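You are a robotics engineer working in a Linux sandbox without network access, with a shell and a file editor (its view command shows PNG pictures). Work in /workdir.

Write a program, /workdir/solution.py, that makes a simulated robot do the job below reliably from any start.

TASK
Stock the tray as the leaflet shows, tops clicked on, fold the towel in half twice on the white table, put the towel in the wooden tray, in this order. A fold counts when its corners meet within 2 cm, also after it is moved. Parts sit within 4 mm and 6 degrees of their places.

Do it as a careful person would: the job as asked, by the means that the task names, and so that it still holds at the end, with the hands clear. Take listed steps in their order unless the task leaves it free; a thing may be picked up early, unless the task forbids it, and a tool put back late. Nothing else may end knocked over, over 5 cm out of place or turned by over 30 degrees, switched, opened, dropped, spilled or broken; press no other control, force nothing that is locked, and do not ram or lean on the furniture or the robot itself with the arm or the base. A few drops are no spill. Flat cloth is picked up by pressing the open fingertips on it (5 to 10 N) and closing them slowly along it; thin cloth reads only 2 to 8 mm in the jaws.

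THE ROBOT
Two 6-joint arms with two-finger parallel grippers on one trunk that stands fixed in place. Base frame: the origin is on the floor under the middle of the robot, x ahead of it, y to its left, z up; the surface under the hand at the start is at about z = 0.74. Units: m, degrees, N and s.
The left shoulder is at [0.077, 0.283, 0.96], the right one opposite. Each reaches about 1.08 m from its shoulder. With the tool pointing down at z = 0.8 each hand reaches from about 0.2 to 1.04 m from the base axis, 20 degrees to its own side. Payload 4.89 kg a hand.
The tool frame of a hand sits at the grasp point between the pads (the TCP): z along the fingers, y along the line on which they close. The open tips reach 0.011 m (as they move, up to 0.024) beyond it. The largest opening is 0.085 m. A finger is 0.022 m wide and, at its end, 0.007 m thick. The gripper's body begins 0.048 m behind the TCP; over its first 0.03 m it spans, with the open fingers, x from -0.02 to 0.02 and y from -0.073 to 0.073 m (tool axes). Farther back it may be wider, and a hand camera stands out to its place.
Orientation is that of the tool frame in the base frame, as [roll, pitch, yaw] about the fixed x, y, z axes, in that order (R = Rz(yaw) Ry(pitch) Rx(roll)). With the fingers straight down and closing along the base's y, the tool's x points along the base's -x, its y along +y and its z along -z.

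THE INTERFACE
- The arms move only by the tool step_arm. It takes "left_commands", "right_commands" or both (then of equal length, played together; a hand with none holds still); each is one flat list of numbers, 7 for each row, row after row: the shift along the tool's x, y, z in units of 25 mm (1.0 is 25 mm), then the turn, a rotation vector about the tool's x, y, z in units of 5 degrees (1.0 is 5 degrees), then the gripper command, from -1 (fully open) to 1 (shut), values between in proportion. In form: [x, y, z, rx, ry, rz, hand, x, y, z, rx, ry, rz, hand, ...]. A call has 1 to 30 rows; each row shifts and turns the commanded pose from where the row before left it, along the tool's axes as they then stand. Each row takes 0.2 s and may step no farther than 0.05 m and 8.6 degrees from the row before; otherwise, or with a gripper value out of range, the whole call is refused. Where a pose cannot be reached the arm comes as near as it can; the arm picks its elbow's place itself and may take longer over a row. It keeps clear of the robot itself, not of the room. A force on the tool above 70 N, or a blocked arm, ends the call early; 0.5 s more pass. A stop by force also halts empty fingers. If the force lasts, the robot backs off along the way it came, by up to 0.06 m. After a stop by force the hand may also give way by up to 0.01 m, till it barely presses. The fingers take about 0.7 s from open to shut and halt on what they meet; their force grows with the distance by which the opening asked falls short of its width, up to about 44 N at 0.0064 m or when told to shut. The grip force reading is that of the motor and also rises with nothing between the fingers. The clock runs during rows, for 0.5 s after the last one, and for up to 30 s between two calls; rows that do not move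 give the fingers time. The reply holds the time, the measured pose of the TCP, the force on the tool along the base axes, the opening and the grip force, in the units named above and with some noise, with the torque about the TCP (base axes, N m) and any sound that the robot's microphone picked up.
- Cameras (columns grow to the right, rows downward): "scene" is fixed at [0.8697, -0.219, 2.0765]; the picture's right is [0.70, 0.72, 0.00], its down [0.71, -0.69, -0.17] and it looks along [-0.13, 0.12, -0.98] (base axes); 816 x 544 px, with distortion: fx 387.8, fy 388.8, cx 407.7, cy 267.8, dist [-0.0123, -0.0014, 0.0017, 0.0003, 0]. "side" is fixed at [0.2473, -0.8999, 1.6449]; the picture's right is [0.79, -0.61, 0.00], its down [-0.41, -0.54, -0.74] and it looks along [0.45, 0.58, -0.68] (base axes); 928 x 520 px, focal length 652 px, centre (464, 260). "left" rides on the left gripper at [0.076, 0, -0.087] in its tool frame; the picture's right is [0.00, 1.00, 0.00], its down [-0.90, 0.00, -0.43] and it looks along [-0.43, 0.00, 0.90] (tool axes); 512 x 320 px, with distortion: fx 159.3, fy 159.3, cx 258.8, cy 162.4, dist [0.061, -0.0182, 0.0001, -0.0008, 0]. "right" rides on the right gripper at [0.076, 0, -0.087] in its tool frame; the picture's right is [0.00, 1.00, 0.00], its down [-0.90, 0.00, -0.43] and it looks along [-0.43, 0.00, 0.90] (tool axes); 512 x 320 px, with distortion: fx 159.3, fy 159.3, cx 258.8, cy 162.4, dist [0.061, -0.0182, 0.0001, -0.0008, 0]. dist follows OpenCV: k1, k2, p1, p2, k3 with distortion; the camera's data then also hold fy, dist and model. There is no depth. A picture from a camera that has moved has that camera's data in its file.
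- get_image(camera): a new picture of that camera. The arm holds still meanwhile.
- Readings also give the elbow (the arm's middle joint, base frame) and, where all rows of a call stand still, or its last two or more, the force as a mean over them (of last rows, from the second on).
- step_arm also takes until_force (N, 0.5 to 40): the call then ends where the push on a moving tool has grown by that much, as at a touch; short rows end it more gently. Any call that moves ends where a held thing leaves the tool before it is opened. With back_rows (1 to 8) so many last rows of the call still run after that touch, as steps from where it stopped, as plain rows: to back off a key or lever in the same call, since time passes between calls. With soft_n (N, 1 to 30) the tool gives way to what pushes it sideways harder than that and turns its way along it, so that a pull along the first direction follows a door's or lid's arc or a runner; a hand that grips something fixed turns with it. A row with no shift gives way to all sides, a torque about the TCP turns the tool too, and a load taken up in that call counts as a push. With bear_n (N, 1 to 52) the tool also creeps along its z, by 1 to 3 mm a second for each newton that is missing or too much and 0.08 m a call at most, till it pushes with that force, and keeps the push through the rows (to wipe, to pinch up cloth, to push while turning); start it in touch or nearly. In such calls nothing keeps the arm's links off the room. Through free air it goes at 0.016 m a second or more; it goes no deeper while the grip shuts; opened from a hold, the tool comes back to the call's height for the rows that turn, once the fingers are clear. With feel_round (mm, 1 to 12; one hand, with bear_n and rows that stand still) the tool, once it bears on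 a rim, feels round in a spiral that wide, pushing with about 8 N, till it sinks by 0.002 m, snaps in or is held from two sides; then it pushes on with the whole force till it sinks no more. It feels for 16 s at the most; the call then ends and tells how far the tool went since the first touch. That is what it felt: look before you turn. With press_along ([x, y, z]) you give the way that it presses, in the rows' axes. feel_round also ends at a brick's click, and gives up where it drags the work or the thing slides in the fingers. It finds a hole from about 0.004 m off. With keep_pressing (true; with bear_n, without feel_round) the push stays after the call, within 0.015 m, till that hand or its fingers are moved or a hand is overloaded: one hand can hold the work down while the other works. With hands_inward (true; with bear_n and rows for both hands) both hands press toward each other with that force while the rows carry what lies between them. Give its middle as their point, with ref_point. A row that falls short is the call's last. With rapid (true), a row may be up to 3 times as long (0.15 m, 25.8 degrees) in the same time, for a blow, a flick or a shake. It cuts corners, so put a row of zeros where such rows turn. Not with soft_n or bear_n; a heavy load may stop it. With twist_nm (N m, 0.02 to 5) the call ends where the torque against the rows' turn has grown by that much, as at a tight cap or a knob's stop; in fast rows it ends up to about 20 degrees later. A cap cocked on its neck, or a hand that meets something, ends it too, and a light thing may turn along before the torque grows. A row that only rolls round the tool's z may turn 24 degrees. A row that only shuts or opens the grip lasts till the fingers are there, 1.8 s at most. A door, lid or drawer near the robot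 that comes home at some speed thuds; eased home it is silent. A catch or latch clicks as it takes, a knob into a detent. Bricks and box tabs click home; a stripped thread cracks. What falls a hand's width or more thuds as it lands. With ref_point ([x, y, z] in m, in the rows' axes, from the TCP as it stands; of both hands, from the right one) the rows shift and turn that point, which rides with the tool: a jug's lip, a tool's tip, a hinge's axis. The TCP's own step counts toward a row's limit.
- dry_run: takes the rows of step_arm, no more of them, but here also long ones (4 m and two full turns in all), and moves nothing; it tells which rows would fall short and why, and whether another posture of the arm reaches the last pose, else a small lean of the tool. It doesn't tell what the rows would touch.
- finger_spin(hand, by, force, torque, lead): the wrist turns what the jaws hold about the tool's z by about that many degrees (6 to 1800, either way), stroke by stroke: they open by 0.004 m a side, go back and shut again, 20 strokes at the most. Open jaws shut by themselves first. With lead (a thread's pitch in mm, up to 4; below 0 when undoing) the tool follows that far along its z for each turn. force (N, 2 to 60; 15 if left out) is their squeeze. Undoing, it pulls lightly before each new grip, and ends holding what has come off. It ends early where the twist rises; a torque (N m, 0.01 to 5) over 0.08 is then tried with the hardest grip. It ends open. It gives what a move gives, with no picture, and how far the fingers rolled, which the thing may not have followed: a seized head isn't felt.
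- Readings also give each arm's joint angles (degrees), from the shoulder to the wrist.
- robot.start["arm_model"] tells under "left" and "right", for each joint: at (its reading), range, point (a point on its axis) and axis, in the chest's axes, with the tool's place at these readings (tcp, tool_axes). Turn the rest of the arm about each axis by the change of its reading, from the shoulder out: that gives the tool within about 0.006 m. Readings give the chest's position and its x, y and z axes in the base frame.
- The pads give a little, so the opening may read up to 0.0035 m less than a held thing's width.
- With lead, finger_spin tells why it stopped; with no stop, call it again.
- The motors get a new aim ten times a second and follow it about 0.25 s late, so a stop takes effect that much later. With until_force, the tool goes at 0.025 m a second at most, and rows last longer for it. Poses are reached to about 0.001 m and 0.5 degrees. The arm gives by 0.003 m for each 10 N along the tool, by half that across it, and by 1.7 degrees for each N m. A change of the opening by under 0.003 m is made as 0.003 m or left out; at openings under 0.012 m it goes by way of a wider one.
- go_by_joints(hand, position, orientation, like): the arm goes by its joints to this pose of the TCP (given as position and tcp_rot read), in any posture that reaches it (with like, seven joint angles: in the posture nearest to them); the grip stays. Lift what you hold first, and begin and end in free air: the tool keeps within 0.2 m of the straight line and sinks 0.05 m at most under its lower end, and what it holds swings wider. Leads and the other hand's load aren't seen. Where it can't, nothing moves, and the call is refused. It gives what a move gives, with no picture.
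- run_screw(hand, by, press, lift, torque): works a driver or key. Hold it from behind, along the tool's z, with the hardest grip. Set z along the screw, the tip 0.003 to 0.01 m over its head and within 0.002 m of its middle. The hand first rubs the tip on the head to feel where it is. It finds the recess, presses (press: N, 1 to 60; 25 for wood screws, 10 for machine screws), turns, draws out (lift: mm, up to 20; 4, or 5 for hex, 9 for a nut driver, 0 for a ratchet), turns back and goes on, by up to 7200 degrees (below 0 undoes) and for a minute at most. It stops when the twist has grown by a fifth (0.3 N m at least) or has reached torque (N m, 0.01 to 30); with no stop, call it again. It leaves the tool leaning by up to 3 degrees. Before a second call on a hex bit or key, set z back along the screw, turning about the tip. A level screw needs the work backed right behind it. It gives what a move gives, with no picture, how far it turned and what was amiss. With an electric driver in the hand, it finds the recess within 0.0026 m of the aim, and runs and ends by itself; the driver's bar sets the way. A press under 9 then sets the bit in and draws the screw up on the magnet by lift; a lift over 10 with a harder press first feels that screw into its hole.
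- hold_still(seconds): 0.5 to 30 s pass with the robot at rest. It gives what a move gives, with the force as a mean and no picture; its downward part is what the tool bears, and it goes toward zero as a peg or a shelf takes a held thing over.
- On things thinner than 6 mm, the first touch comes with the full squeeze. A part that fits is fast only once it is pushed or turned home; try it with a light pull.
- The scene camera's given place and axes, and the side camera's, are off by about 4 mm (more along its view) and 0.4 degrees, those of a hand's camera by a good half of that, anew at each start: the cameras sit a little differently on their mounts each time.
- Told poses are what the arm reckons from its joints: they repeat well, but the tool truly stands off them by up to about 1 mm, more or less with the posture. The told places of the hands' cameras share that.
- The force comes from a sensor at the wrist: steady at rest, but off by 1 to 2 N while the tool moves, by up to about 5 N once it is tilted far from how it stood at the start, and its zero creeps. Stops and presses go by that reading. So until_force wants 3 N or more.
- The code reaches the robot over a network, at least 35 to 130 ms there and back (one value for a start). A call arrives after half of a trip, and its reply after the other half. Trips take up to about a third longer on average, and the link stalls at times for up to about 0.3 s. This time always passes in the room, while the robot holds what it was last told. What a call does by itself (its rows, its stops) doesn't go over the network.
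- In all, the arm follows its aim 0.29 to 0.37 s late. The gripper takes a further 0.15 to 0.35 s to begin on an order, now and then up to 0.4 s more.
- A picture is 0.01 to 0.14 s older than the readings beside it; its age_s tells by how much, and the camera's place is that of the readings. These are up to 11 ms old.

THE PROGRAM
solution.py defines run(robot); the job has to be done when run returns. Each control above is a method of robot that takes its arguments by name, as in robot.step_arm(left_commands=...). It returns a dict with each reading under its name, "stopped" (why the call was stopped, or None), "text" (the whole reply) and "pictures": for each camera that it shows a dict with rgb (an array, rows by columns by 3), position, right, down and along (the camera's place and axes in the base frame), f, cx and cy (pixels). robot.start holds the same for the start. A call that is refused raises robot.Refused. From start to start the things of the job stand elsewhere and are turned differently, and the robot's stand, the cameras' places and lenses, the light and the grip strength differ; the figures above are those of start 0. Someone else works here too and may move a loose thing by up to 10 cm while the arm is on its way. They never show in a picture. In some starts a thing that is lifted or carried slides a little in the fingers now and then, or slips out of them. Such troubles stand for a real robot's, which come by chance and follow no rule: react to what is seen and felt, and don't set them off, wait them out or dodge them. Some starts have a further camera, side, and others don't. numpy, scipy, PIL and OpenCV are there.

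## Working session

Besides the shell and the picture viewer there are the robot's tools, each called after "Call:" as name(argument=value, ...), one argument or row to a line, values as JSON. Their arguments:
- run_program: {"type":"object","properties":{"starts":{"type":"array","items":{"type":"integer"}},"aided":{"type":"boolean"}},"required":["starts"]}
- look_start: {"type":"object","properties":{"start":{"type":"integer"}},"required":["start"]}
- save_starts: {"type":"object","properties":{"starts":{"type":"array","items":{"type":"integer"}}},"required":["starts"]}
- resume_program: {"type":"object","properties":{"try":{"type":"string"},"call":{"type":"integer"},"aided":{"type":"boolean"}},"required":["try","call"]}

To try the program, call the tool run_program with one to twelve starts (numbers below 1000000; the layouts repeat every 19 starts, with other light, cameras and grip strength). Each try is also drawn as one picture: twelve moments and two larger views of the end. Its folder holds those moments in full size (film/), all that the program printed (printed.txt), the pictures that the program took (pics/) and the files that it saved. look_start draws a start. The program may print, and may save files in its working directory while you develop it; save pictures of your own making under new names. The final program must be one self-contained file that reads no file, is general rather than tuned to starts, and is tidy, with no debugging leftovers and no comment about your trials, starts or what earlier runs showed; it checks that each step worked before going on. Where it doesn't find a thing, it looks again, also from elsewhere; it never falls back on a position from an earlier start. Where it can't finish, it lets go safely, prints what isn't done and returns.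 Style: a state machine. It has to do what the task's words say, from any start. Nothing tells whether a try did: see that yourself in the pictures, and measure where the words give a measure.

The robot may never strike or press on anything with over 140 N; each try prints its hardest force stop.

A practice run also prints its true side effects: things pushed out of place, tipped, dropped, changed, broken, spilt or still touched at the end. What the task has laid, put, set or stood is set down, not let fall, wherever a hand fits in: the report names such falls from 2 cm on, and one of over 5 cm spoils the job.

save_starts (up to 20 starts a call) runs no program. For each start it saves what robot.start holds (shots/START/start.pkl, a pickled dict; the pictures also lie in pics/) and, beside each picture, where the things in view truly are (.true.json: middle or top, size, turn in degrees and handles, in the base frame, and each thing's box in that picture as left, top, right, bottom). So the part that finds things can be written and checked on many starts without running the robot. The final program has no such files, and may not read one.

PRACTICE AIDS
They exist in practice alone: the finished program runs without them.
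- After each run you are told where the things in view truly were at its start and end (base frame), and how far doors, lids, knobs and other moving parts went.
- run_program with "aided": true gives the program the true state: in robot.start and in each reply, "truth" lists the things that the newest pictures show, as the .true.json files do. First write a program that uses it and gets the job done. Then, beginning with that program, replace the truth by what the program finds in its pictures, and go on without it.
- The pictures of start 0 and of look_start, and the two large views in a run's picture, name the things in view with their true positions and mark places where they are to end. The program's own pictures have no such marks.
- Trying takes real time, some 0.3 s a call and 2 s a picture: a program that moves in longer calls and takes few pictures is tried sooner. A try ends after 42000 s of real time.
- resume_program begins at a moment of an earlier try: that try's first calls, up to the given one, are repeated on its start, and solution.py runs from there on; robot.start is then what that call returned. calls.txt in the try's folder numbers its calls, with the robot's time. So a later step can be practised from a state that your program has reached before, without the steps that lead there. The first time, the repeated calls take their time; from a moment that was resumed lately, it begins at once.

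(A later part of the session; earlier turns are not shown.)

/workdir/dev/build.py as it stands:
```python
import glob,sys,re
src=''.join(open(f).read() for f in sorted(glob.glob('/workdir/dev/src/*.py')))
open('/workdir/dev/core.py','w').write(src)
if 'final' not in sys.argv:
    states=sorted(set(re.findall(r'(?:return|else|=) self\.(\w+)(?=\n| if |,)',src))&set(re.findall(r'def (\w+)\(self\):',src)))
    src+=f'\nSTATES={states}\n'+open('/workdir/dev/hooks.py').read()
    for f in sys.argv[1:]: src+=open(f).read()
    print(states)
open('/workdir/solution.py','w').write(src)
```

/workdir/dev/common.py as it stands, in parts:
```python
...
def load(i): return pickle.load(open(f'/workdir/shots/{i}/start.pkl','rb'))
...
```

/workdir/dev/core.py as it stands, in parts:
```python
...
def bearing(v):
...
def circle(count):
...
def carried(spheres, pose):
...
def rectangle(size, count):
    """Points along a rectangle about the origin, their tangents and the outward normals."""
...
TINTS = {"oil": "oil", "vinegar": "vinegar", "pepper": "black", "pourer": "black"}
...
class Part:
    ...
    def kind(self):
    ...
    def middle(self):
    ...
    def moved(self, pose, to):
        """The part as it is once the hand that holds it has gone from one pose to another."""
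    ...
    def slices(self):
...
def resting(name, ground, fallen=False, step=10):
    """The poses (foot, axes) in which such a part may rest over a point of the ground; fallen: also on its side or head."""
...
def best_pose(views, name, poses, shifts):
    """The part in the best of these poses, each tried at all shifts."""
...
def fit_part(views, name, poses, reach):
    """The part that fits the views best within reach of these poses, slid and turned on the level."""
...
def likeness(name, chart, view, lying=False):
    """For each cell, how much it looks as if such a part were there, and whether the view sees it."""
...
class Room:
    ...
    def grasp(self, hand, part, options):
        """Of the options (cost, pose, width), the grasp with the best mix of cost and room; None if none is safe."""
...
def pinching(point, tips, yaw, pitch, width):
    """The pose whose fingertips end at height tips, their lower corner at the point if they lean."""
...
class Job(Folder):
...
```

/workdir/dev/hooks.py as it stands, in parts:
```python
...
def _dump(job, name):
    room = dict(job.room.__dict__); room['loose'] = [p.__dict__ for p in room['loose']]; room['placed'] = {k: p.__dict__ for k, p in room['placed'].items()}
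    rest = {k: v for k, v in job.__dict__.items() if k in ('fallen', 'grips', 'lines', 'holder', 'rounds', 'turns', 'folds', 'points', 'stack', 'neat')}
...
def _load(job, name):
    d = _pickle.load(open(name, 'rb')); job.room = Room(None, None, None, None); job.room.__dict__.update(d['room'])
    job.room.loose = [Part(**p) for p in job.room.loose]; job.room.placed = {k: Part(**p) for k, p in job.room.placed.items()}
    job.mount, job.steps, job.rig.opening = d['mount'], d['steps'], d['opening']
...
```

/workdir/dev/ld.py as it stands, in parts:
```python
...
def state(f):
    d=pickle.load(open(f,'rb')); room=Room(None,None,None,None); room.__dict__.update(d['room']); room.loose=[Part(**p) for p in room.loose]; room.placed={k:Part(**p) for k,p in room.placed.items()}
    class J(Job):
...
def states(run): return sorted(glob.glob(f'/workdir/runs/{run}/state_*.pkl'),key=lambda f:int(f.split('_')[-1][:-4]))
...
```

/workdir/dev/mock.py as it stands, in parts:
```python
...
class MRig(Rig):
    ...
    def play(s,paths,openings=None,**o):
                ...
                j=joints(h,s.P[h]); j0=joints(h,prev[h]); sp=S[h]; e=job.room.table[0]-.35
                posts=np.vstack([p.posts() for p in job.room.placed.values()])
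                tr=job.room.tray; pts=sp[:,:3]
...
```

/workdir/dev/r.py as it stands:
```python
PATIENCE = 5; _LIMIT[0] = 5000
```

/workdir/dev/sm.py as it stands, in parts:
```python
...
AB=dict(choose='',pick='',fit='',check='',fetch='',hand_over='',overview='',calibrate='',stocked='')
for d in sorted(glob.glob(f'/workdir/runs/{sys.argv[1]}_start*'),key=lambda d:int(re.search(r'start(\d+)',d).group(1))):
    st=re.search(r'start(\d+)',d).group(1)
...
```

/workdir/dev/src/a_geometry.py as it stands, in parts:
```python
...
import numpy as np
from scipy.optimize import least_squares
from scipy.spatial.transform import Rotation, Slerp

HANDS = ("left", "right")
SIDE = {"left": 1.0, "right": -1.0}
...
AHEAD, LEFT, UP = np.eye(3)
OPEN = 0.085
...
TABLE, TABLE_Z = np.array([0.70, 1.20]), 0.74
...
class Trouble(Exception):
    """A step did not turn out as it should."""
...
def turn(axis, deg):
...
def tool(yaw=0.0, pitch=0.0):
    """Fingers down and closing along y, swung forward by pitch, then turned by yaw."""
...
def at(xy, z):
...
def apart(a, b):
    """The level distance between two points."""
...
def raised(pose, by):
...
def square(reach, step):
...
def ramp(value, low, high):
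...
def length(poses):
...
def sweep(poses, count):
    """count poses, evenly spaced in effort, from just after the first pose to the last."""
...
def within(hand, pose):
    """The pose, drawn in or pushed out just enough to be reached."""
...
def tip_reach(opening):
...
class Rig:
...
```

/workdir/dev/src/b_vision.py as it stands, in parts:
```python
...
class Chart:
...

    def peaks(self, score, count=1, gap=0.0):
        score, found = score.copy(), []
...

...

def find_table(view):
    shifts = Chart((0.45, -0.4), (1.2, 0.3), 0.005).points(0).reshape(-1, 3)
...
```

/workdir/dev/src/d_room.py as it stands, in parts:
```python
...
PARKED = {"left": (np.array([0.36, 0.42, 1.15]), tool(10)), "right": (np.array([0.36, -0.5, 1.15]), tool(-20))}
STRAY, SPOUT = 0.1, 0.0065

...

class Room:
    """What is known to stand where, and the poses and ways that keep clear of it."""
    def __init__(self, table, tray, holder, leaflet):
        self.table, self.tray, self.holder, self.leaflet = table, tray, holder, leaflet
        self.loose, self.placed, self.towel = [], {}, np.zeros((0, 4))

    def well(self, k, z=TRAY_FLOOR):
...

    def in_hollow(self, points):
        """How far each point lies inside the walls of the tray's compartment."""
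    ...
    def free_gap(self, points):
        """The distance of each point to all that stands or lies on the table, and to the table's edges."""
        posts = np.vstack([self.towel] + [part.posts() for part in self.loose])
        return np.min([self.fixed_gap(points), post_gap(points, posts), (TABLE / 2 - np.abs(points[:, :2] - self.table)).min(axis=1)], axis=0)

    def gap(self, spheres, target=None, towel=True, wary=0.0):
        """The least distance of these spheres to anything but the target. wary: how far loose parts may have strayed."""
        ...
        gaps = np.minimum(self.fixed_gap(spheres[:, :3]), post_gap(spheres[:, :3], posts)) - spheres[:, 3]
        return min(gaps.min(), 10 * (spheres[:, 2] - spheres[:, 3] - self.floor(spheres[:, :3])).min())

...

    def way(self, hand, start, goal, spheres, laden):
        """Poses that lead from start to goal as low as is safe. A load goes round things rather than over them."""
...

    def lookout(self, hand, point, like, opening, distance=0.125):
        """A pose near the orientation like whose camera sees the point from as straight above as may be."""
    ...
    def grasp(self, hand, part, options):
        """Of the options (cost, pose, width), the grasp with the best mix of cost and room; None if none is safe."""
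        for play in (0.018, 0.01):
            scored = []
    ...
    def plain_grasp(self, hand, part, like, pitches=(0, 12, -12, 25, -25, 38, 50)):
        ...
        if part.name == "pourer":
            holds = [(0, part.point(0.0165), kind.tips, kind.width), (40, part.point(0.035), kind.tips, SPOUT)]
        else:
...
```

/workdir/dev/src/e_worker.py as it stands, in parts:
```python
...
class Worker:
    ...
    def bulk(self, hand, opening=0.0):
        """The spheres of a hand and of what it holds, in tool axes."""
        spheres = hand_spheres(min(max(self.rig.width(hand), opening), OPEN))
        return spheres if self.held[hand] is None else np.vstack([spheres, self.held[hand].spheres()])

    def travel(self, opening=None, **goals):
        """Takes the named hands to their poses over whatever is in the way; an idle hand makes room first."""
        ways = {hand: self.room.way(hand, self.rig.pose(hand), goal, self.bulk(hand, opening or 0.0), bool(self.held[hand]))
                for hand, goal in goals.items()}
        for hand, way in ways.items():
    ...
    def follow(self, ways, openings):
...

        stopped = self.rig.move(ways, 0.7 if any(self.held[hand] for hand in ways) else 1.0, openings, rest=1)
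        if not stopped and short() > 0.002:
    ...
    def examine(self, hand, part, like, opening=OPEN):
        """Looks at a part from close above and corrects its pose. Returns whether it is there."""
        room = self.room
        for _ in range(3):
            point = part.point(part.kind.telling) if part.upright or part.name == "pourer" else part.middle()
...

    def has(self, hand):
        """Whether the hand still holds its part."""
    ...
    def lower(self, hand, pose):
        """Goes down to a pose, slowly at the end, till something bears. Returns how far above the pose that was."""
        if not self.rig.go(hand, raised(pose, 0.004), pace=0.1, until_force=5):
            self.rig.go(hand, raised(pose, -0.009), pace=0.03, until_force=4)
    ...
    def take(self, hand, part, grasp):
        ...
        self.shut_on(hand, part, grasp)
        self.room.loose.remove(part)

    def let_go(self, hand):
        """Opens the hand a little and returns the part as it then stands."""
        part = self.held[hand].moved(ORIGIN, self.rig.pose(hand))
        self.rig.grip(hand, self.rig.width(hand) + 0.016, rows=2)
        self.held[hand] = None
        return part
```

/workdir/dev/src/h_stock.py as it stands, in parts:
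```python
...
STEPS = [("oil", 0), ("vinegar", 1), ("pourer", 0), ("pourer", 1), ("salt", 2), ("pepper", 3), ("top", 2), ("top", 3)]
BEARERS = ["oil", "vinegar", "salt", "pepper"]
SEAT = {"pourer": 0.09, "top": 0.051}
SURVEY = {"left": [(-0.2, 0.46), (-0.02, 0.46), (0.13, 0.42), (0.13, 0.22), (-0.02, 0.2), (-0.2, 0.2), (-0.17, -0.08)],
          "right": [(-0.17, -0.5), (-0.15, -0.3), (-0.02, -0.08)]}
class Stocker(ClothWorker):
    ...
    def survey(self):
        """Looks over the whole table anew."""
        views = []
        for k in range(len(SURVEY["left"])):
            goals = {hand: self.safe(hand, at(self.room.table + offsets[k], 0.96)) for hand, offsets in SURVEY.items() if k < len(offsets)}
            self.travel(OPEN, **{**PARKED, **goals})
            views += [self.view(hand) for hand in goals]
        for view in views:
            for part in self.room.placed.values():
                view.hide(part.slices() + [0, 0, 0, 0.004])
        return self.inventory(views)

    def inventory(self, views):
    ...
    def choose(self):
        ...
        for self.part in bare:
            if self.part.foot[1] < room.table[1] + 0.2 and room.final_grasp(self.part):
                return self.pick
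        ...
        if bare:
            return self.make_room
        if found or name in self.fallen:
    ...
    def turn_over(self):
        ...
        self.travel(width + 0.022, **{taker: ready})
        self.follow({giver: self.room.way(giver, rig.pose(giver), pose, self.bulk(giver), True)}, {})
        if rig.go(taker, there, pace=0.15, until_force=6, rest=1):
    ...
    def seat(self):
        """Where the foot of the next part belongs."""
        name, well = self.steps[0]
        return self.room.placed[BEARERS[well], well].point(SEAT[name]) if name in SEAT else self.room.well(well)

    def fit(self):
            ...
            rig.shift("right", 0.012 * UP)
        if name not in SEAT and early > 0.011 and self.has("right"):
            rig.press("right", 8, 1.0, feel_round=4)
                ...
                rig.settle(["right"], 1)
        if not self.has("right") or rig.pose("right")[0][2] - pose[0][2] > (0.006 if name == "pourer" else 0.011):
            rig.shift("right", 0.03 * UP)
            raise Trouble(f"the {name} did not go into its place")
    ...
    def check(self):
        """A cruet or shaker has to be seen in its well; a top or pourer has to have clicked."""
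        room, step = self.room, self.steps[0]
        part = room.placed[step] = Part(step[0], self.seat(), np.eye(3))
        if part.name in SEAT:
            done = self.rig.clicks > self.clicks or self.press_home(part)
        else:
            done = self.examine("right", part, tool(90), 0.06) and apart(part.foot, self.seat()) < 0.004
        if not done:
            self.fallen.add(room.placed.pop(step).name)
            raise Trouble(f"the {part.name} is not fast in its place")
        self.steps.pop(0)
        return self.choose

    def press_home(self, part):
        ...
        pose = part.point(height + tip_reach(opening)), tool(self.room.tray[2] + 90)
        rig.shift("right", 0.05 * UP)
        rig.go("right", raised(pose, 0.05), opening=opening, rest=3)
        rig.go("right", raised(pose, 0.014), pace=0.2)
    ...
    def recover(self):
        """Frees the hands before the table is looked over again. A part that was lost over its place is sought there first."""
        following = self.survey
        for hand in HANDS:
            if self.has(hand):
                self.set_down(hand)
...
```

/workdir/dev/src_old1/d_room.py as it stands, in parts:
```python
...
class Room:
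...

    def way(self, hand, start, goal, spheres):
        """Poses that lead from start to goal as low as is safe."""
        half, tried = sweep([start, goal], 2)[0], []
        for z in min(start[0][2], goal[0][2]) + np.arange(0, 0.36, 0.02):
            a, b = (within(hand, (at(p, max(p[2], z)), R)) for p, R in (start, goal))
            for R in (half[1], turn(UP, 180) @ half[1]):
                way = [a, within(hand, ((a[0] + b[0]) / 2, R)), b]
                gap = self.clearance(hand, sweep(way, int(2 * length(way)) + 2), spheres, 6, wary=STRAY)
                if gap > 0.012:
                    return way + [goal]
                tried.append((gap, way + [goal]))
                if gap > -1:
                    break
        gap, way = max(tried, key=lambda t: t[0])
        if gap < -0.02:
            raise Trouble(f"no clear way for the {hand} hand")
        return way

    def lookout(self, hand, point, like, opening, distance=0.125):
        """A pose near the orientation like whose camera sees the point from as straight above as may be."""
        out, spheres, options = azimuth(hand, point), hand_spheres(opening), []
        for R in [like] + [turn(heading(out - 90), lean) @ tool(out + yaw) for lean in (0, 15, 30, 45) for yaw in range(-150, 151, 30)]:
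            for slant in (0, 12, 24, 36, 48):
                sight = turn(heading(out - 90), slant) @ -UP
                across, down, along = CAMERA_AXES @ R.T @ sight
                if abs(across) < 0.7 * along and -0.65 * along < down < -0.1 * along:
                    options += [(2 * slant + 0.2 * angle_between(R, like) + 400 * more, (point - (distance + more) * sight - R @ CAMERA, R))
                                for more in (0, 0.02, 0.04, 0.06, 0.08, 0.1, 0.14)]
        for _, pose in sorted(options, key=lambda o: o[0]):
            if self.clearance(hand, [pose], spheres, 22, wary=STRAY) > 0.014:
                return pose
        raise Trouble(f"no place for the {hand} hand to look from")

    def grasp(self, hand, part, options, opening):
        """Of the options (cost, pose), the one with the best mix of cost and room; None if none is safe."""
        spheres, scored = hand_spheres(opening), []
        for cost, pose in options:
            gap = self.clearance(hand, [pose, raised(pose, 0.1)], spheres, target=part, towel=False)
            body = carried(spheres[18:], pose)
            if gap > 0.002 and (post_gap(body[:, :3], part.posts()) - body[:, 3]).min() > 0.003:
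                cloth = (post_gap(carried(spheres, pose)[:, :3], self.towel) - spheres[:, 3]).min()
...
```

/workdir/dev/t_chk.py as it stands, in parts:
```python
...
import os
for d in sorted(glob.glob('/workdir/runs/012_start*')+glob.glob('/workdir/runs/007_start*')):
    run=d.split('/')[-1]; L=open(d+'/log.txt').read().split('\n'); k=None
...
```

View /workdir/view/out.png

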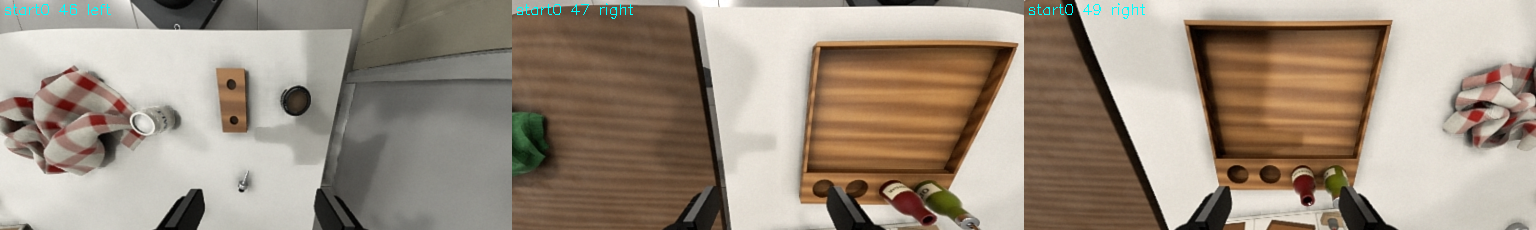

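```bash
cd /workdir && cp -r dev/src dev/src_old3 && python - <<'E'
import re
def sub(f,a,b,n=1):
    p='dev/src/'+f; s=open(p).read(); assert s.count(a)>=1,(f,a); open(p,'w').write(s.replace(a,b) if n==0 else s.replace(a,b,n))
sub('a_geometry.py','''from scipy.optimize import least_squares
from scipy.spatial.transform''','''from scipy.ndimage import gaussian_filter1d
from scipy.optimize import least_squares
from scipy.sparse import coo_matrix, csgraph
from scipy.spatial import cKDTree
from scipy.spatial.transform''')
sub('b_vision.py','''    def peaks(self, score''','''    def route(self, toll, start, goal):
        """The smoothed points of the way between two points on which the least toll is paid."""
        xy, toll = self.xy.reshape(-1, 2), toll.ravel()
        tree = cKDTree(xy)
        i, j = tree.query_pairs(2.3 * self.step, output_type="ndarray").T
        graph = coo_matrix((np.linalg.norm(xy[i] - xy[j], axis=1) * (toll[i] + toll[j]), (i, j)), (len(xy), len(xy)))
        cells, last = [tree.query(start[:2])[1]], tree.query(goal[:2])[1]
        onward = csgraph.dijkstra(graph, directed=False, indices=last, return_predecessors=True)[1]
        while cells[-1] != last:
            cells.append(onward[cells[-1]])
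        return np.vstack([start[:2], gaussian_filter1d(xy[cells], 1.2, axis=0, mode="nearest"), goal[:2]])

    def peaks(self, score''')
s=open('dev/src/d_room.py').read()
a=s.index('    def way(self'); b=s.index('    def lookout(')
s=s[:a]+'''    def way(self, hand, start, goal, spheres):
        """Poses that lead from start to goal over whatever is in the way."""
        tried = []
        for rise, half in product(np.arange(0, 0.36, 0.02), halfway(start, goal)):
            a, b = (within(hand, (at(p, max(p[2], min(start[0][2], goal[0][2]) + rise)), R)) for p, R in (start, goal))
            way = [a, within(hand, ((a[0] + b[0]) / 2, half)), b]
            gap = self.clearance(hand, sweep(way, int(2 * length(way)) + 2), spheres, 6, wary=STRAY)
            if gap > 0.012:
                return way + [goal]
            tried.append((gap, way + [goal]))
        gap, way = max(tried, key=lambda t: t[0])
        if gap < -0.02:
            raise Trouble(f"no clear way for the {hand} hand")
        return way

    def toll(self, hand, chart):
        """How unwelcome each cell is to a load: for what it would be lifted over there, and near the table's edges."""
        points, posts = chart.points(TABLE_Z + 0.01).reshape(-1, 3), self.posts()
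        side = np.hypot(points[:, :1] - posts[:, 0], points[:, 1:2] - posts[:, 1]) - posts[:, 2]
        lift = (ramp(side - np.maximum(posts[:, 3] - 0.8, 0), 0.055, 0.04) * (posts[:, 3] - TABLE_Z)).max(axis=1, initial=0)
        lift += 0.026 * ramp(self.fixed_gap(points), 0.055, 0.04) + 0.25 * ramp(self.fixed_gap(points + 0.15 * UP), 0.1, 0.07)
        inside = (TABLE / 2 - np.abs(points[:, :2] - self.table)).min(axis=1)
        reach = np.linalg.norm(points[:, :2] - [0.06, 0.42 * SIDE[hand]], axis=1)
        return 1 + 200 * lift + 2 * ramp(inside, 0.16, 0.06) + 20 * ramp(inside, 0.05, 0.02) + 40 * ramp(reach, 0.88, 0.92)

    def skimming(self, hand, pose, spheres, margin):
        """The least height at which a pose keeps this margin, with the load a little above the ground; inf if there is none."""
        p, R = pose
        least = self.floor(p) + 0.01 - (spheres[:, :3] @ R[2] - spheres[:, 3]).min()
        return next((z for z in least + np.arange(0, 0.25, 0.005) if self.clearance(hand, [(at(p, z), R)], spheres, 6) > margin), np.inf)

    def low_way(self, hand, start, goal, spheres):
        """The way for a load: low over the table, and round things rather than over them."""
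        chart = Chart(self.table - TABLE / 2, self.table + TABLE / 2, 0.01)
        places = chart.route(self.toll(hand, chart), start[0], goal[0])
        for half in halfway(start, goal):
            turns = Slerp([0, 0.5, 1], Rotation.from_matrix([start[1], half, goal[1]]))(np.linspace(0, 1, len(places))).as_matrix()
            level = [(at(xy, 0), R) for xy, R in zip(places, turns)]
            level = level[:1] + sweep(level, int(3 * length(level)) + 2)
            z = np.array([self.skimming(hand, pose, spheres, min(0.002 + 0.25 * apart(pose[0], start[0]), 0.012)) for pose in level])
            z[[0, -1]] = np.maximum(z[[0, -1]], [start[0][2], goal[0][2]])
            if np.isfinite(z).all():
                steps = np.abs(np.arange(len(z)) - np.arange(len(z))[:, None])
                way = [raised(pose, height) for pose, height in zip(level, (z - 0.02 * np.maximum(steps - 1, 0)).max(axis=1))]
                if self.clearance(hand, way, spheres, 6) > 0:
                    return way + [goal]
        return self.way(hand, start, goal, spheres)

'''+s[b:]
s=s.replace('''class Room:''','''def halfway(start, goal):
    """The orientation halfway between two poses, by the short way round and by the long one."""
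    half = sweep([start, goal], 2)[0][1]
    return half, turn(UP, 180) @ half


class Room:''')
s=s.replace('''        self.loose, self.placed, self.towel = [], {}, np.zeros((0, 4))
''','''        self.loose, self.done, self.towel = [], [], np.zeros((0, 4))
''')
s=s.replace('''    def in_hollow(self''','''    def seated(self, step):
        """The part of a step as it stands in its place."""
        name, well = step
        return Part(name, self.well(well) + SEAT.get(name, 0) * UP, np.eye(3))

    def posts(self, target=None, towel=True, wary=0.0):
        """The posts of all parts but the target, and of the towel. wary: how far loose parts may have strayed."""
        loose = [part.posts() + [0, 0, wary, 0] for part in self.loose if part is not target]
        return np.vstack(loose + [self.seated(step).posts() for step in self.done] + [self.towel[:len(self.towel) * towel]])

    def in_hollow(self''')
s=s.replace('''        posts = np.vstack([self.towel] + [part.posts() for part in self.loose])
        return np.min([self.fixed_gap(points), post_gap(points, posts), (TABLE''','''        return np.min([self.fixed_gap(points), post_gap(points, self.posts()), (TABLE''')
a=s.index('    def gap(self'); b=s.index('        return min(gaps.min(), 10')
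s=s[:a]+'''    def gap(self, spheres, **options):
        """The least distance of these spheres to anything."""
        gaps = np.minimum(self.fixed_gap(spheres[:, :3]), post_gap(spheres[:, :3], self.posts(**options))) - spheres[:, 3]
'''+s[b:]
s=s.replace('STRAY, SPOUT = 0.1, 0.0065','SEAT = {"pourer": 0.09, "top": 0.051}       # the height of its foot over that of its bearer\nSTRAY, SPOUT = 0.1, 0.0065')
s=s.replace('for play in (0.018, 0.01):','for play in (0.018, 0.01, 0.007):')
s=s.replace('''holds = [(0, part.point(0.0165), kind.tips, kind.width), (40, part.point(0.035), kind.tips, SPOUT)]''',
'''holds = [(cost, part.point(along), kind.tips, width)
                     for cost, along, width in ((0, 0.0165, kind.width), (25, 0.007, kind.width), (40, 0.035, SPOUT), (50, 0.046, SPOUT))]''')
open('dev/src/d_room.py','w').write(s)

sub('e_worker.py','''        """The spheres of a hand and of what it holds, in tool axes."""
        spheres = hand_spheres(min(max(self.rig.width(hand), opening), OPEN))
        return spheres if self.held[hand] is None else np.vstack([spheres, self.held[hand].spheres()])
''','''        """The spheres of a hand with what it holds, or with all the room between its fingers, in tool axes."""
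        width = min(max(self.rig.width(hand), opening), OPEN)
        inner = [self.held[hand].spheres()] if self.held[hand] else [hand_spheres(share * width)[:18] for share in (0, 0.33, 0.66)]
        return np.vstack([hand_spheres(width)] + inner)

    def way(self, hand, goal, opening=0.0):
        plan = self.room.low_way if self.held[hand] else self.room.way
        return plan(hand, self.rig.pose(hand), goal, self.bulk(hand, opening))
''')
sub('e_worker.py','''        ways = {hand: self.room.way(hand, self.rig.pose(hand), goal, self.bulk(hand, opening or 0.0), bool(self.held[hand]))
                for hand, goal in goals.items()}''','''        ways = {hand: self.way(hand, goal, opening or 0.0) for hand, goal in goals.items()}''')
sub('e_worker.py','0.7 if any(','0.45 if any(')
s=open('dev/src/e_worker.py').read()
a=s.index('        room = self.room\n        for _ in range(3):'); b=s.index('    def has(self')
s=s[:a]+'''        room, misses = self.room, 0
        for _ in range(4):
            point = part.point(part.kind.telling) if part.upright or part.name == "pourer" else part.middle()
            distance = 0.17 if part.lying and part.name != "pourer" else 0.125
            self.travel(opening, **{hand: room.lookout(hand, point, like, opening, distance + 0.02 * misses)})
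            view = self.view(hand)
            if part.name == "pourer":
                chart = Chart(point - 0.045, point + 0.045, 0.001)
                plug = chart.peaks(likeness("pourer", chart, view)[0] * chart.near(point, 0.025))[0][1]
                seen = fit_part([view], "pourer", resting("pourer", room.ground(plug)), 0.0048)
            else:
                seen = fit_part([view], part.name, resting(part.name, room.ground(point), part.name in self.fallen), 0.02)
            if seen.score < part.kind.sure:
                if misses:
                    return False
                like, misses = turn(UP, -50 * SIDE[hand]) @ like, 1
                continue
            off = apart(seen.foot, part.foot)
            part.foot, part.axes, part.score = seen.foot, seen.axes, seen.score
            if off < (0.005 if part.name in self.fallen else 0.015):
                break
        return True

'''+s[b:]
s=s.replace('''        self.room.loose.remove(part)

    def let_go(self, hand):
        """Opens the hand a little and returns the part as it then stands."""
        part = self.held[hand].moved(ORIGIN, self.rig.pose(hand))
        self.rig.grip(hand, self.rig.width(hand) + 0.016, rows=2)
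        self.held[hand] = None
        return part
''','''        self.room.loose.remove(part)
        self.rig.shift(hand, 0.01 * UP, pace=0.15)

    def let_go(self, hand):
        """Opens the hand a little and draws it back along its fingers, till they are clear of the part."""
        depth = tip_reach(0) + 0.012 - self.held[hand].spheres()[:, 2].min()
        self.rig.grip(hand, self.rig.width(hand) + 0.016, rows=3)
        self.held[hand] = None
        self.rig.shift(hand, -depth * self.rig.pose(hand)[1][:, 2], pace=0.4)
''')
open('dev/src/e_worker.py','w').write(s)

sub('h_stock.py','''BEARERS = ["oil", "vinegar", "salt", "pepper"]
SEAT = {"pourer": 0.09, "top": 0.051}
''','')
sub('h_stock.py','''        views = []
        for k in range(len(SURVEY["left"])):
            goals = {hand: self.safe(hand, at(self.room.table + offsets[k], 0.96)) for hand, offsets in SURVEY.items() if k < len(offsets)}
            self.travel(OPEN, **{**PARKED, **goals})
            views += [self.view(hand) for hand in goals]
        for view in views:
            for part in self.room.placed.values():
                view.hide(part.slices() + [0, 0, 0, 0.004])
        return self.inventory(views)
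''','''        room, views = self.room, {hand: [] for hand in HANDS}
        for k in range(len(SURVEY["left"])):
            goals = {hand: self.safe(hand, at(room.table + offsets[k], 0.96)) for hand, offsets in SURVEY.items() if k < len(offsets)}
            self.travel(OPEN, **{**PARKED, **goals})
            for hand in goals:
                views[hand].append(self.view(hand))
        room.tray = follow_tray(views["right"][:2], room.tray)
        for view, step in product(views["left"] + views["right"], room.done):
            view.hide(room.seated(step).slices() + [0, 0, 0, 0.004])
        return self.inventory(views["left"] + views["right"])
''')
sub('h_stock.py','if self.part.foot[1] < room.table[1] + 0.2 and room.final_grasp(self.part):','if self.part.foot[1] < room.table[1] + 0.3 and room.final_grasp(self.part):')
sub('h_stock.py','self.follow({giver: self.room.way(giver, rig.pose(giver), pose, self.bulk(giver), True)}, {})','self.follow({giver: self.way(giver, pose)}, {})')
sub('h_stock.py','''        name, well = self.steps[0]
        return self.room.placed[BEARERS[well], well].point(SEAT[name]) if name in SEAT else self.room.well(well)
''','''        return self.room.seated(self.steps[0]).foot
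''')
sub('h_stock.py','''if name not in SEAT and early > 0.011 and self.has("right"):''','''if name != "pourer" and early > 0.6 * rim and self.has("right"):''')
sub('h_stock.py','''or rig.pose("right")[0][2] - pose[0][2] > (0.006 if name == "pourer" else 0.011):
            rig.shift("right", 0.03 * UP)''','''or not -0.012 < rig.pose("right")[0][2] - pose[0][2] < (0.006 if name == "pourer" else 0.011):
            rig.go("right", raised(pose, rim + 0.02), pace=0.3)''')
sub('h_stock.py','''        room, step = self.room, self.steps[0]
        part = room.placed[step] = Part(step[0], self.seat(), np.eye(3))
        if part.name in SEAT:
            done = self.rig.clicks > self.clicks or self.press_home(part)
        else:
            done = self.examine("right", part, tool(90), 0.06) and apart(part.foot, self.seat()) < 0.004
        if not done:
            self.fallen.add(room.placed.pop(step).name)
            raise Trouble(f"the {part.name} is not fast in its place")
        self.steps.pop(0)
        return self.choose
''','''        part = self.room.seated(self.steps[0])
        self.room.done.append(self.steps.pop(0))
        done = False
        try:
            done = (self.rig.clicks > self.clicks or self.press_home(part)) if part.name in SEAT else self.in_well(part)
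        finally:
            if not done:
                self.steps.insert(0, self.room.done.pop())
                self.fallen.add(part.name)
        if not done:
            raise Trouble(f"the {part.name} is not fast in its place")
        return self.choose

    def in_well(self, part):
        self.travel(0.06, right=self.room.lookout("right", part.point(part.kind.telling), tool(90), 0.06))
        view = self.view("right")
        view, sure = (view.tinted(TINTS[part.name]), 0.15) if part.name in TINTS else (view, 0.35)
        return best_pose([view], part.name, [(part.foot, part.axes)], square(0.004, 0.001)).score > sure
''')
sub('h_stock.py','''        rig.shift("right", 0.05 * UP)
        rig.go("right", raised(pose, 0.05), opening=opening, rest=3)''','''        rig.shift("right", 0.02 * UP)
        rig.go("right", raised(pose, 0.05), opening=opening, rest=3)''')
sub('h_stock.py','''        following = self.survey
        for hand in HANDS:''','''        following = self.survey
        self.rig.settle(HANDS)
        for hand in HANDS:''')
sub('b_vision.py','''def find_table(view):''','''def follow_tray(views, tray):
    """Where the tray is, which was last seen at this x, y and yaw."""
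    shifts = square(0.05, 0.002)
    scores = {yaw: sum(view.agreement(tray_outline(tray + [0, 0, yaw], view, ()), shifts) for view in views) for yaw in range(-6, 7, 2)}
    yaw = max(scores, key=lambda a: scores[a].max())
    found, share = fit_outline(views, lambda x, view: tray_outline(x, view, ()), tray + np.r_[shifts[scores[yaw].argmax(), :2], yaw],
                               np.array([0.01, 0.01, 2]))
    return found if share > 0.5 and (apart(found, tray) > 0.0025 or abs(found[2] - tray[2]) > 0.8) else tray


def find_table(view):''')
E
sed -i "s/room\['placed'\] = {k: p.__dict__ for k, p in room\['placed'\].items()}//; s/; job.room.placed = {k: Part(\*\*p) for k, p in job.room.placed.items()}//" dev/hooks.py
sed -i "s/; room.placed={k:Part(\*\*p) for k,p in room.placed.items()}/; room.done=list(d['room'].get('placed',d['room'].get('done')))/" dev/ld.py
sed -i "s/    for name,k in STEPS: room.placed\[name,k\]=.*/    room.done=list(STEPS)/; s/posts=np.vstack(\[p.posts() for p in job.room.placed.values()\])/posts=job.room.posts()/" dev/mock.py
grep -n "placed\|let_go" dev/src/*.py dev/hooks.py; python dev/build.py dev/r.py > /dev/null; python - <<'E'
import json,glob
f=glob.glob('/workdir/shots/12/pics/*scene.true.json')[0]; print([ (t['name'],t.get('centre'),t.get('yaw'),t.get('tilt'), [k for k in t if k not in('name','centre','yaw','tilt')]) for t in json.load(open(f))['things']][4:9])
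E
```

```text
dev/src/b_vision.py:122:    def placed(x, view):
dev/src/b_vision.py:128:        return np.concatenate([t * ((v.project(placed(start + u * spread, v)[0]) - q) * n).sum(1) for v, n, q, t in marks] + [0.3 * u])
dev/src/b_vision.py:134:            pixels, normals = view.normals(*placed(start + u * spread, view)[:2])
dev/src/e_worker.py:120:    def let_go(self, hand):
dev/src/h_stock.py:179:        self.let_go(giver)
dev/src/h_stock.py:204:                    self.let_go(hand)
dev/src/h_stock.py:240:        self.let_go("right")
[('pourer', [0.467, 0.309, 0.75], -150.0, 94, ['size', 'foot_top_z', 'box']), ('pourer', [0.781, 0.265, 0.75], 140.0, 94, ['size', 'foot_top_z', 'box']), ('shaker top', [0.846, 0.372, 0.748], -134.0, 0, ['size', 'foot_top_z', 'box']), ('shaker top', [0.493, 0.387, 0.748], 7.0, 0, ['size', 'foot_top_z', 'box']), ('towel', [0.635, -0.045, 0.762], None, None, ['corners', 'top_z', 'own_corners', 'lies_open', 'box'])]
```

```bash
cd /workdir && cat > dev/ed.py <<'E'
def sub(f,a,b,n=1):
    p='/workdir/dev/src/'+f; s=open(p).read(); assert s.count(a)>=1,(f,a); open(p,'w').write(s.replace(a,b) if n==0 else s.replace(a,b,n))
def cut(f,a,b,new):
    """replaces from the start of a to the start of b (None: end of file)"""
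    p='/workdir/dev/src/'+f; s=open(p).read(); i=s.index(a); j=len(s) if b is None else s.index(b,i+1); open(p,'w').write(s[:i]+new+s[j:])
E
python - <<'E'
import sys; sys.path.insert(0,'dev')
from ed import *
cut('h_stock.py','''        part = self.room.seated(self.steps[0])
        self.room.done.append''','    def in_well','''        part = self.room.seated(self.steps[0])
        self.room.done = STEPS[:len(STEPS) - len(self.steps) + 1]
        if not ((self.rig.clicks > self.clicks or self.press_home(part)) if part.name in SEAT else self.in_well(part)):
            self.fallen.add(part.name)
            raise Trouble(f"the {part.name} is not fast in its place")
        self.steps.pop(0)
        return self.choose

''')
sub('h_stock.py','''        room.tray = follow_tray(views["right"][:2], room.tray)
''','''        room.tray, room.done = follow_tray(views["right"][:2], room.tray), STEPS[:len(STEPS) - len(self.steps)]
''')
sub('e_worker.py','''fingers, till they are clear of the part."""''','''fingers, till they are clear of the part."""''')
E
python dev/build.py dev/r.py >/dev/null
cat > dev/mock2.py <<'E'
"""stocking plans on stored inventories"""
import sys; sys.path.insert(0,'/workdir/dev')
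from ld import *
import re
class MRig(Rig):
    def __init__(s,job): s.job=job; s.P=dict(PARKED); s.opening=dict.fromkeys(HANDS,OPEN); s.clicks=0; s.w={}
    def pose(s,h): return s.P[h]
    def width(s,h): return s.opening[h] if s.opening[h]>0 else s.w.get(h,0)
    def play(s,paths,openings=None,**o):
        job=s.job; n=0
        if 'bear_n' in o: s.clicks+=1
        for h,p in paths.items():
            n=len(p)
            if job.held[h] and n>5 and 'until_force' not in o and 'bear_n' not in o:
                S=np.array([carried(job.held[h].spheres(),q) for q in p]); low=(S[...,2]-S[...,3]).min(1)-.74; xy=S[...,:2].mean(1)
                edge=(TABLE/2-np.abs(xy-job.room.table)).min(1); far=np.linalg.norm(xy-job.seat()[:2],axis=1)>.09
                g=min(job.room.gap(carried(job.bulk(h),q)) for q in p[2:])
                if far.any(): job.out.append(f"{job.held[h].name[:3]}{h[0].upper()} n{n} h{low[far].max()*1000:.0f}/{low[far].mean()*1000:.0f} e{edge[2:].min()*1000:.0f} g{g*1000:.0f}")
                job.paths.append((xy,low))
            s.P[h]=p[-1]; s.opening[h]=float(np.broadcast_to((openings or {}).get(h,s.opening[h]),n)[-1])
        job.time+=n*.2+.5
class M(Job):
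    def __init__(s,st):
        s.rig=MRig(s); s.room=st.room; s.steps=list(st.steps); s.held=dict.fromkeys(HANDS); s.taken={}; s.fallen=set(); s.time=0; s.out=[]; s.clicks=0; s.paths=[]
    def examine(s,hand,part,like,opening=OPEN):
        point = part.point(part.kind.telling) if part.upright or part.name == "pourer" else part.middle()
        for k in (1,0):
            pose=s.room.lookout(hand,point,turn(UP,-50*SIDE[hand]*k)@like,opening,.125+.02*k)
        s.travel(opening,**{hand:pose}); return True
    def in_well(s,part): s.travel(0.06, right=s.room.lookout("right", part.point(part.kind.telling), tool(90), 0.06)); return True
    def lower(s,h,pose): s.rig.P[h]=pose; return 0
    def shut_on(s,h,part,grasp): s.rig.w[h]=grasp.width; Job.shut_on(s,h,part,grasp)
_way=Room.way
def way(s,hand,a,b,sp):
    if sys._getframe(1).f_code.co_name=='low_way': J.out.append('FALLBACK')
    return _way(s,hand,a,b,sp)
Room.way=way
seen=set(); ims=[]
for d in sorted(glob.glob('/workdir/runs/012_start*'))+sorted(glob.glob('/workdir/runs/007_start*')):
    k=int(re.search(r'start(\d+)',d).group(1))
    if k in seen or sys.argv[1:] and str(k) not in sys.argv[1:]: continue
    seen.add(k); J=M(state(states(d.split('/')[-1])[0])); st=J.choose; t0=time.time(); r=J.room
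    im=np.full((350,600,3),255,np.uint8); px=lambda p:tuple(int(v) for v in (300-(p[1]-r.table[1])*500,175-(p[0]-r.table[0])*500))
    for x,y,rr,top in r.posts(): cv2.circle(im,px((x,y)),int(rr*500),(120,120,120),-1)
    ch=Chart(r.table-TABLE/2,r.table+TABLE/2,.004); P=ch.points(.75).reshape(-1,3)
    for p in P[r.fixed_gap(P)<.002]: cv2.circle(im,px(p),1,(60,120,180),-1)
    try:
        while st.__name__ not in('stocked','uncover'): 
            if st.__name__=='make_room': J.out.append('ROOM')
            st=st()
    except Trouble as e: J.out.append(f'TROUBLE {st.__name__} {e}')
    for xy,low in J.paths:
        for a,b,l in zip(xy,xy[1:],low): cv2.line(im,px(a),px(b),(0,int(max(0,200-l*3000)),int(min(255,l*4000))),2)
    cv2.putText(im,str(k),(5,20),0,.7,(0,0,0),2); cv2.rectangle(im,(0,0),(599,349),(0,0,0)); ims.append(im)
    print(k,st.__name__,f'{J.time:.0f}s cpu {time.time()-t0:.0f}',' | '.join(J.out),flush=True)
ims+= [ims[0]*0]*(-len(ims)%3); cv2.imwrite('/workdir/view/out.png',cv2.resize(np.vstack([np.hstack(ims[i:i+3]) for i in range(0,len(ims),3)]),None,fx=.8,fy=.8,interpolation=cv2.INTER_AREA))
E
time python dev/mock2.py 0 2 12 10 1 8
```

```text
0 stocked 334s cpu 11 oilL n36 h20/11 e110 g12 | oilR n15 h22/11 e166 g14 | vinL n41 h16/10 e110 g32 | vinR n20 h41/25 e153 g14 | pouL n33 h20/11 e113 g26 | pouR n32 h11/11 e122 g12 | pouL n31 h20/11 e113 g21 | pouR n34 h41/23 e120 g13 | salR n49 h41/16 e140 g14 | pepL n38 h16/10 e109 g28 | pepR n23 h41/24 e137 g14 | topL n26 h16/11 e110 g20 | topR n24 h58/27 e138 g15 | topL n25 h16/11 e110 g20 | topR n24 h41/24 e138 g14
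1 stocked 364s cpu 13 oilL n41 h60/18 e110 g13 | oilR n12 h40/19 e166 g14 | vinL n35 h60/18 e110 g16 | vinR n20 h41/25 e151 g14 | pouL n40 h55/17 e81 g13 | pouR n32 h32/14 e120 g12 | pouL n35 h60/24 e115 g12 | pouR n32 h42/25 e127 g13 | salL n43 h60/22 e104 g13 | salR n24 h41/25 e138 g14 | pepL n41 h60/22 e110 g12 | pepR n23 h41/24 e137 g14 | topL n30 h60/29 e110 g13 | topR n25 h62/28 e137 g14 | topL n35 h60/26 e110 g12 | topR n24 h41/24 e138 g14
10 stocked 313s cpu 10 oilR n32 h75/30 e95 g14 | vinR n32 h41/18 e58 g15 | pouL n26 h20/11 e52 g13 | pouR n33 h11/11 e130 g12 | pouL n33 h35/15 e60 g12 | pouR n29 h42/23 e123 g14 | salL n31 h16/11 e52 g26 | salR n25 h41/24 e138 g14 | pepL n27 h16/11 e51 g29 | pepR n24 h41/23 e138 g14 | topL n33 h16/10 e53 g21 | topR n25 h57/26 e138 g14 | topL n36 h16/10 e53 g20 | topR n25 h41/23 e138 g14
12 make_room 154s cpu 10 oilR n27 h18/10 e50 g14 | vinL n31 h16/11 e110 g27 | vinR n20 h41/26 e151 g14 | pouL n38 h20/11 e243 g15 | pouR n32 h36/13 e228 g12 | ROOM | FALLBACK | topL n38 h86/77 e58 g16 | ROOM | pepL n23 h16/11 e50 g30 | ROOM | TROUBLE make_room there is no room to take the pourer
2 stocked 337s cpu 12 oilL n44 h50/16 e104 g13 | oilR n15 h22/11 e167 g14 | vinL n35 h50/18 e110 g12 | vinR n21 h41/24 e151 g15 | pouL n22 h20/11 e35 g13 | pouR n32 h11/11 e128 g12 | pouL n35 h50/19 e112 g12 | pouR n34 h42/24 e127 g12 | salR n44 h55/25 e50 g13 | pepL n20 h16/11 e110 g29 | pepR n24 h41/23 e138 g14 | topL n24 h16/11 e110 g20 | topR n25 h57/26 e138 g14 | topL n34 h16/10 e110 g17 | topR n24 h41/24 e138 g14
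8 stocked 327s cpu 11 oilR n30 h19/10 e73 g14 | vinL n33 h16/10 e110 g23 | vinR n20 h41/25 e153 g14 | pouL n21 h20/11 e72 g22 | pouR n33 h11/11 e125 g12 | pouL n36 h25/12 e82 g14 | pouR n29 h42/24 e122 g13 | salL n28 h16/11 e110 g15 | salR n25 h41/24 e138 g14 | pepL n27 h16/11 e73 g30 | pepR n23 h41/24 e137 g14 | topL n33 h16/10 e73 g19 | topR n25 h62/28 e137 g14 | topL n35 h16/10 e73 g17 | topR n24 h41/24 e138 g14
real	1m8.871s
user	1m4.208s
sys	0m1.308s
```

View /workdir/view/out.png

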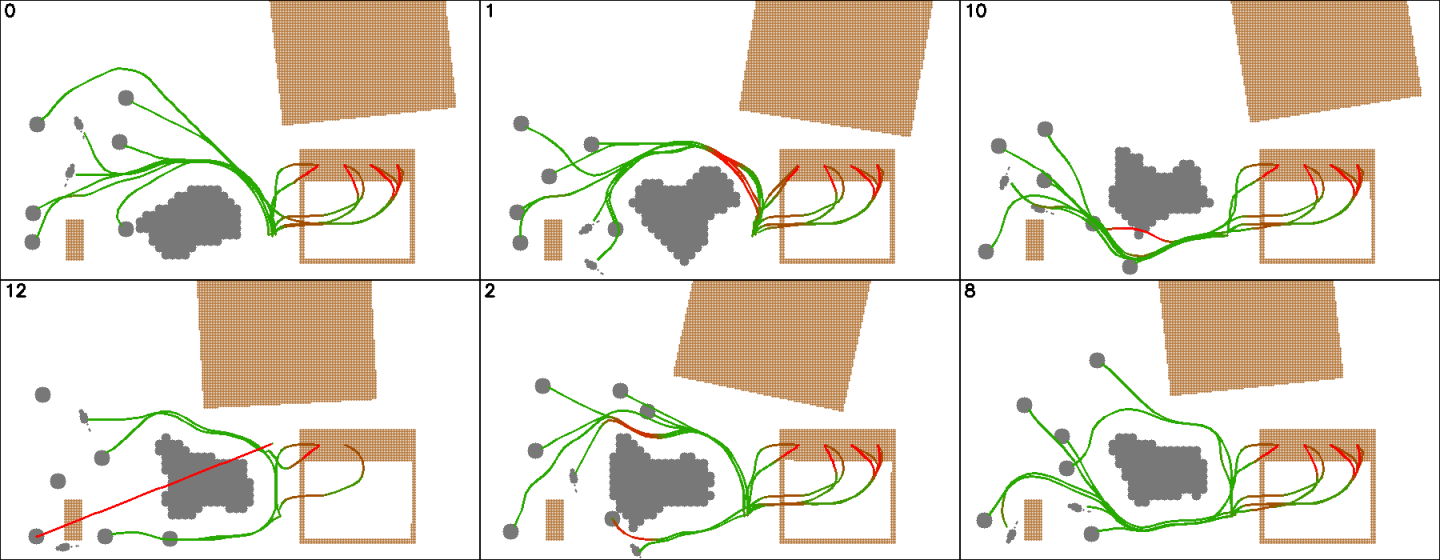

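```bash
cd /workdir && cat > /tmp/a.py <<'E'
import sys; sys.path.insert(0,'/workdir/dev')
from ld import *
J=state(states('012_start12')[0]); r=J.room; print(r.holder,r.table)
p=[q for q in r.loose if q.name=='pourer' and q.foot[0]<.5][0]; print(p.foot,bearing(p.axes[:,2]))
for along,w in ((.0165,.022),(.007,.022),(.035,SPOUT),(.046,SPOUT)):
  for yaw in bearing(p.axes[:,2])+np.array([0,180]):
    out=[]
    for pitch in (0,25,-25):
        pose=pinching(p.point(along),.742,yaw,pitch,w); sp=hand_spheres(w+.007)
        out.append(round(1000*r.clearance('left',[pose,raised(pose,.1)],sp,target=p,towel=False),1))
    print(along,round(yaw),out)
E
python /tmp/a.py; python dev/pv.py 2 012_start12:2,4
```

```text
[0.53375767 0.29639721 0.        ] [ 0.78375767 -0.11960279]
[0.46360707 0.3360862  0.75211854] -83.50000000027657
0.0165 -84 [np.float64(-5.4), np.float64(-10.8), np.float64(-5.3)]
0.0165 96 [np.float64(-5.4), np.float64(-5.3), np.float64(-10.8)]
0.007 -84 [np.float64(0.9), np.float64(-16.9), np.float64(0.1)]
0.007 96 [np.float64(0.9), np.float64(-5.0), np.float64(-16.9)]
0.035 -84 [np.float64(-1.9), np.float64(-0.6), np.float64(-1.7)]
0.035 96 [np.float64(-1.9), np.float64(-1.7), np.float64(-0.6)]
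0.046 -84 [np.float64(-2.5), np.float64(-1.5), np.float64(-2.2)]
0.046 96 [np.float64(-2.5), np.float64(-2.2), np.float64(-1.5)]
```

```bash
cd /workdir && python - <<'E'
import sys; sys.path.insert(0,'dev')
from ed import *
sub('d_room.py','((0, 0.0165, kind.width), (25, 0.007, kind.width), (40, 0.035, SPOUT), (50, 0.046, SPOUT))','((0, 0.0165, kind.width), (20, 0.009, kind.width), (30, -0.003, PLUG), (40, 0.035, SPOUT))')
sub('d_room.py','STRAY, SPOUT = 0.1, 0.0065','STRAY, SPOUT, PLUG = 0.1, 0.0065, 0.014')
E
python dev/build.py dev/r.py >/dev/null; time python dev/mock2.py 12 3 4 5 6 7 9 13 14 16 17 | sed 's/ n[0-9]*//g'
```

```text
12 stocked 351s cpu 19 oilR h18/10 e50 g14 | vinL h16/11 e110 g27 | vinR h41/26 e151 g14 | pouL h20/11 e243 g15 | pouR h36/13 e228 g12 | pouL h65/25 e48 g11 | pouR h41/20 e140 g13 | salL h16/11 e194 g27 | salR h41/22 e140 g14 | pepL h16/10 e120 g26 | pepR h41/21 e140 g14 | topL h16/11 e167 g20 | topR h56/24 e140 g12 | topL h16/10 e98 g20 | topR h41/22 e140 g13
13 stocked 325s cpu 12 oilL h16/11 e90 g31 | oilR h22/11 e164 g14 | vinL h16/10 e85 g23 | vinR h41/24 e152 g15 | pouL h20/11 e55 g13 | pouR h11/11 e130 g12 | pouL h20/11 e91 g16 | pouR h42/24 e127 g12 | salR h41/18 e77 g14 | pepL h16/10 e90 g26 | pepR h41/23 e138 g14 | topL h16/11 e90 g17 | topR h59/27 e138 g14 | topL h16/11 e90 g27 | topR h41/23 e138 g14
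16 uncover 229s cpu 7 oilL h16/10 e96 g26 | oilR h22/11 e167 g14 | vinL h35/13 e110 g16 | vinR h41/24 e152 g15 | pouL h20/11 e113 g18 | pouR h31/12 e129 g12 | pouL h20/11 e119 g31 | pouR h42/23 e123 g13 | salL h16/10 e99 g25 | salR h41/24 e138 g14
17 stocked 326s cpu 11 oilL h35/13 e90 g15 | oilR h40/24 e157 g14 | vinL h16/11 e90 g34 | vinR h41/26 e144 g14 | pouL h20/11 e96 g24 | pouR h41/23 e117 g13 | pouL h55/31 e91 g13 | pouR h42/23 e122 g13 | salR h41/17 e90 g14 | pepL h16/11 e90 g30 | pepR h41/24 e137 g14 | topL h16/11 e90 g19 | topR h58/27 e138 g15 | topL h16/10 e90 g25 | topR h41/24 e138 g14
3 stocked 336s cpu 17 oilR h18/10 e204 g14 | vinL h16/11 e133 g29 | vinR h41/24 e170 g14 | pouL h20/11 e68 g23 | pouR h33/13 e225 g12 | pouL h20/11 e103 g27 | pouR h41/20 e143 g13 | salL h16/11 e250 g38 | salR h41/22 e140 g14 | pepL h16/10 e100 g34 | pepR h41/21 e140 g14 | topL h16/11 e250 g37 | topR h60/25 e140 g14 | topL h16/11 e206 g36 | topR h41/21 e140 g15
6 stocked 316s cpu 10 oilR h17/10 e50 g14 | vinL h16/11 e50 g29 | vinR h41/25 e152 g15 | pouR h22/11 e49 g13 | pouL h20/11 e53 g19 | pouR h42/24 e126 g12 | salL h30/14 e52 g13 | salR h41/24 e138 g14 | pepL h16/11 e52 g27 | pepR h41/23 e138 g14 | topL h16/10 e53 g23 | topR h57/26 e138 g14 | topL h16/10 e52 g17 | topR h41/23 e138 g14
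7 uncover 187s cpu 6 oilL h70/23 e51 g13 | oilR h22/11 e165 g14 | vinL h75/26 e62 g14 | vinR h41/25 e150 g14 | pouL h70/31 e55 g15 | pouR h33/15 e127 g12 | pouL h65/22 e49 g13 | pouR h41/23 e121 g13
14 stocked 338s cpu 18 oilL h70/24 e87 g14 | oilR h40/20 e162 g14 | vinR h41/18 e60 g14 | pouL h20/11 e69 g14 | pouR h41/23 e124 g13 | pouL h20/11 e70 g14 | pouR h42/22 e114 g13 | salL h16/11 e61 g30 | salR h41/25 e120 g14 | pepL h16/10 e62 g25 | pepR h41/24 e120 g14 | topL h16/10 e61 g23 | topR h55/27 e120 g15 | topL h16/10 e62 g19 | topR h41/24 e120 g15
4 stocked 313s cpu 15 FALLBACK | oilL h126/107 e103 g62 | oilR h24/12 e167 g14 | FALLBACK | vinL h86/76 e85 g50 | vinR h41/24 e159 g14 | pouR h39/16 e89 g11 | pouL h20/11 e113 g18 | pouR h41/21 e129 g13 | salR h41/17 e76 g14 | pepL h16/10 e110 g26 | pepR h41/23 e152 g15 | topL h16/11 e110 g20 | topR h58/26 e151 g14 | topL h16/10 e110 g18 | topR h41/23 e152 g14
5 stocked 333s cpu 12 oilL h30/14 e110 g13 | oilR h22/11 e167 g14 | vinL h16/11 e94 g12 | vinR h41/24 e152 g15 | pouR h11/11 e94 g13 | pouL h30/14 e103 g14 | pouR h42/24 e127 g12 | salL h30/13 e106 g13 | salR h41/24 e138 g14 | pepL h16/11 e103 g25 | pepR h41/23 e138 g14 | topL h16/11 e102 g30 | topR h57/26 e138 g14 | topL h16/11 e103 g25 | topR h41/23 e138 g14
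9 uncover 227s cpu 8 oilL h35/18 e50 g12 | oilR h22/11 e167 g14 | vinL h35/17 e51 g12 | vinR h41/24 e152 g15 | pouL h20/11 e51 g16 | pouR h31/12 e129 g12 | pouL h20/11 e48 g15 | pouR h41/23 e127 g13 | salL h16/10 e51 g12 | salR h41/24 e138 g14
real	2m16.372s
user	2m8.344s
sys	0m2.048s
```

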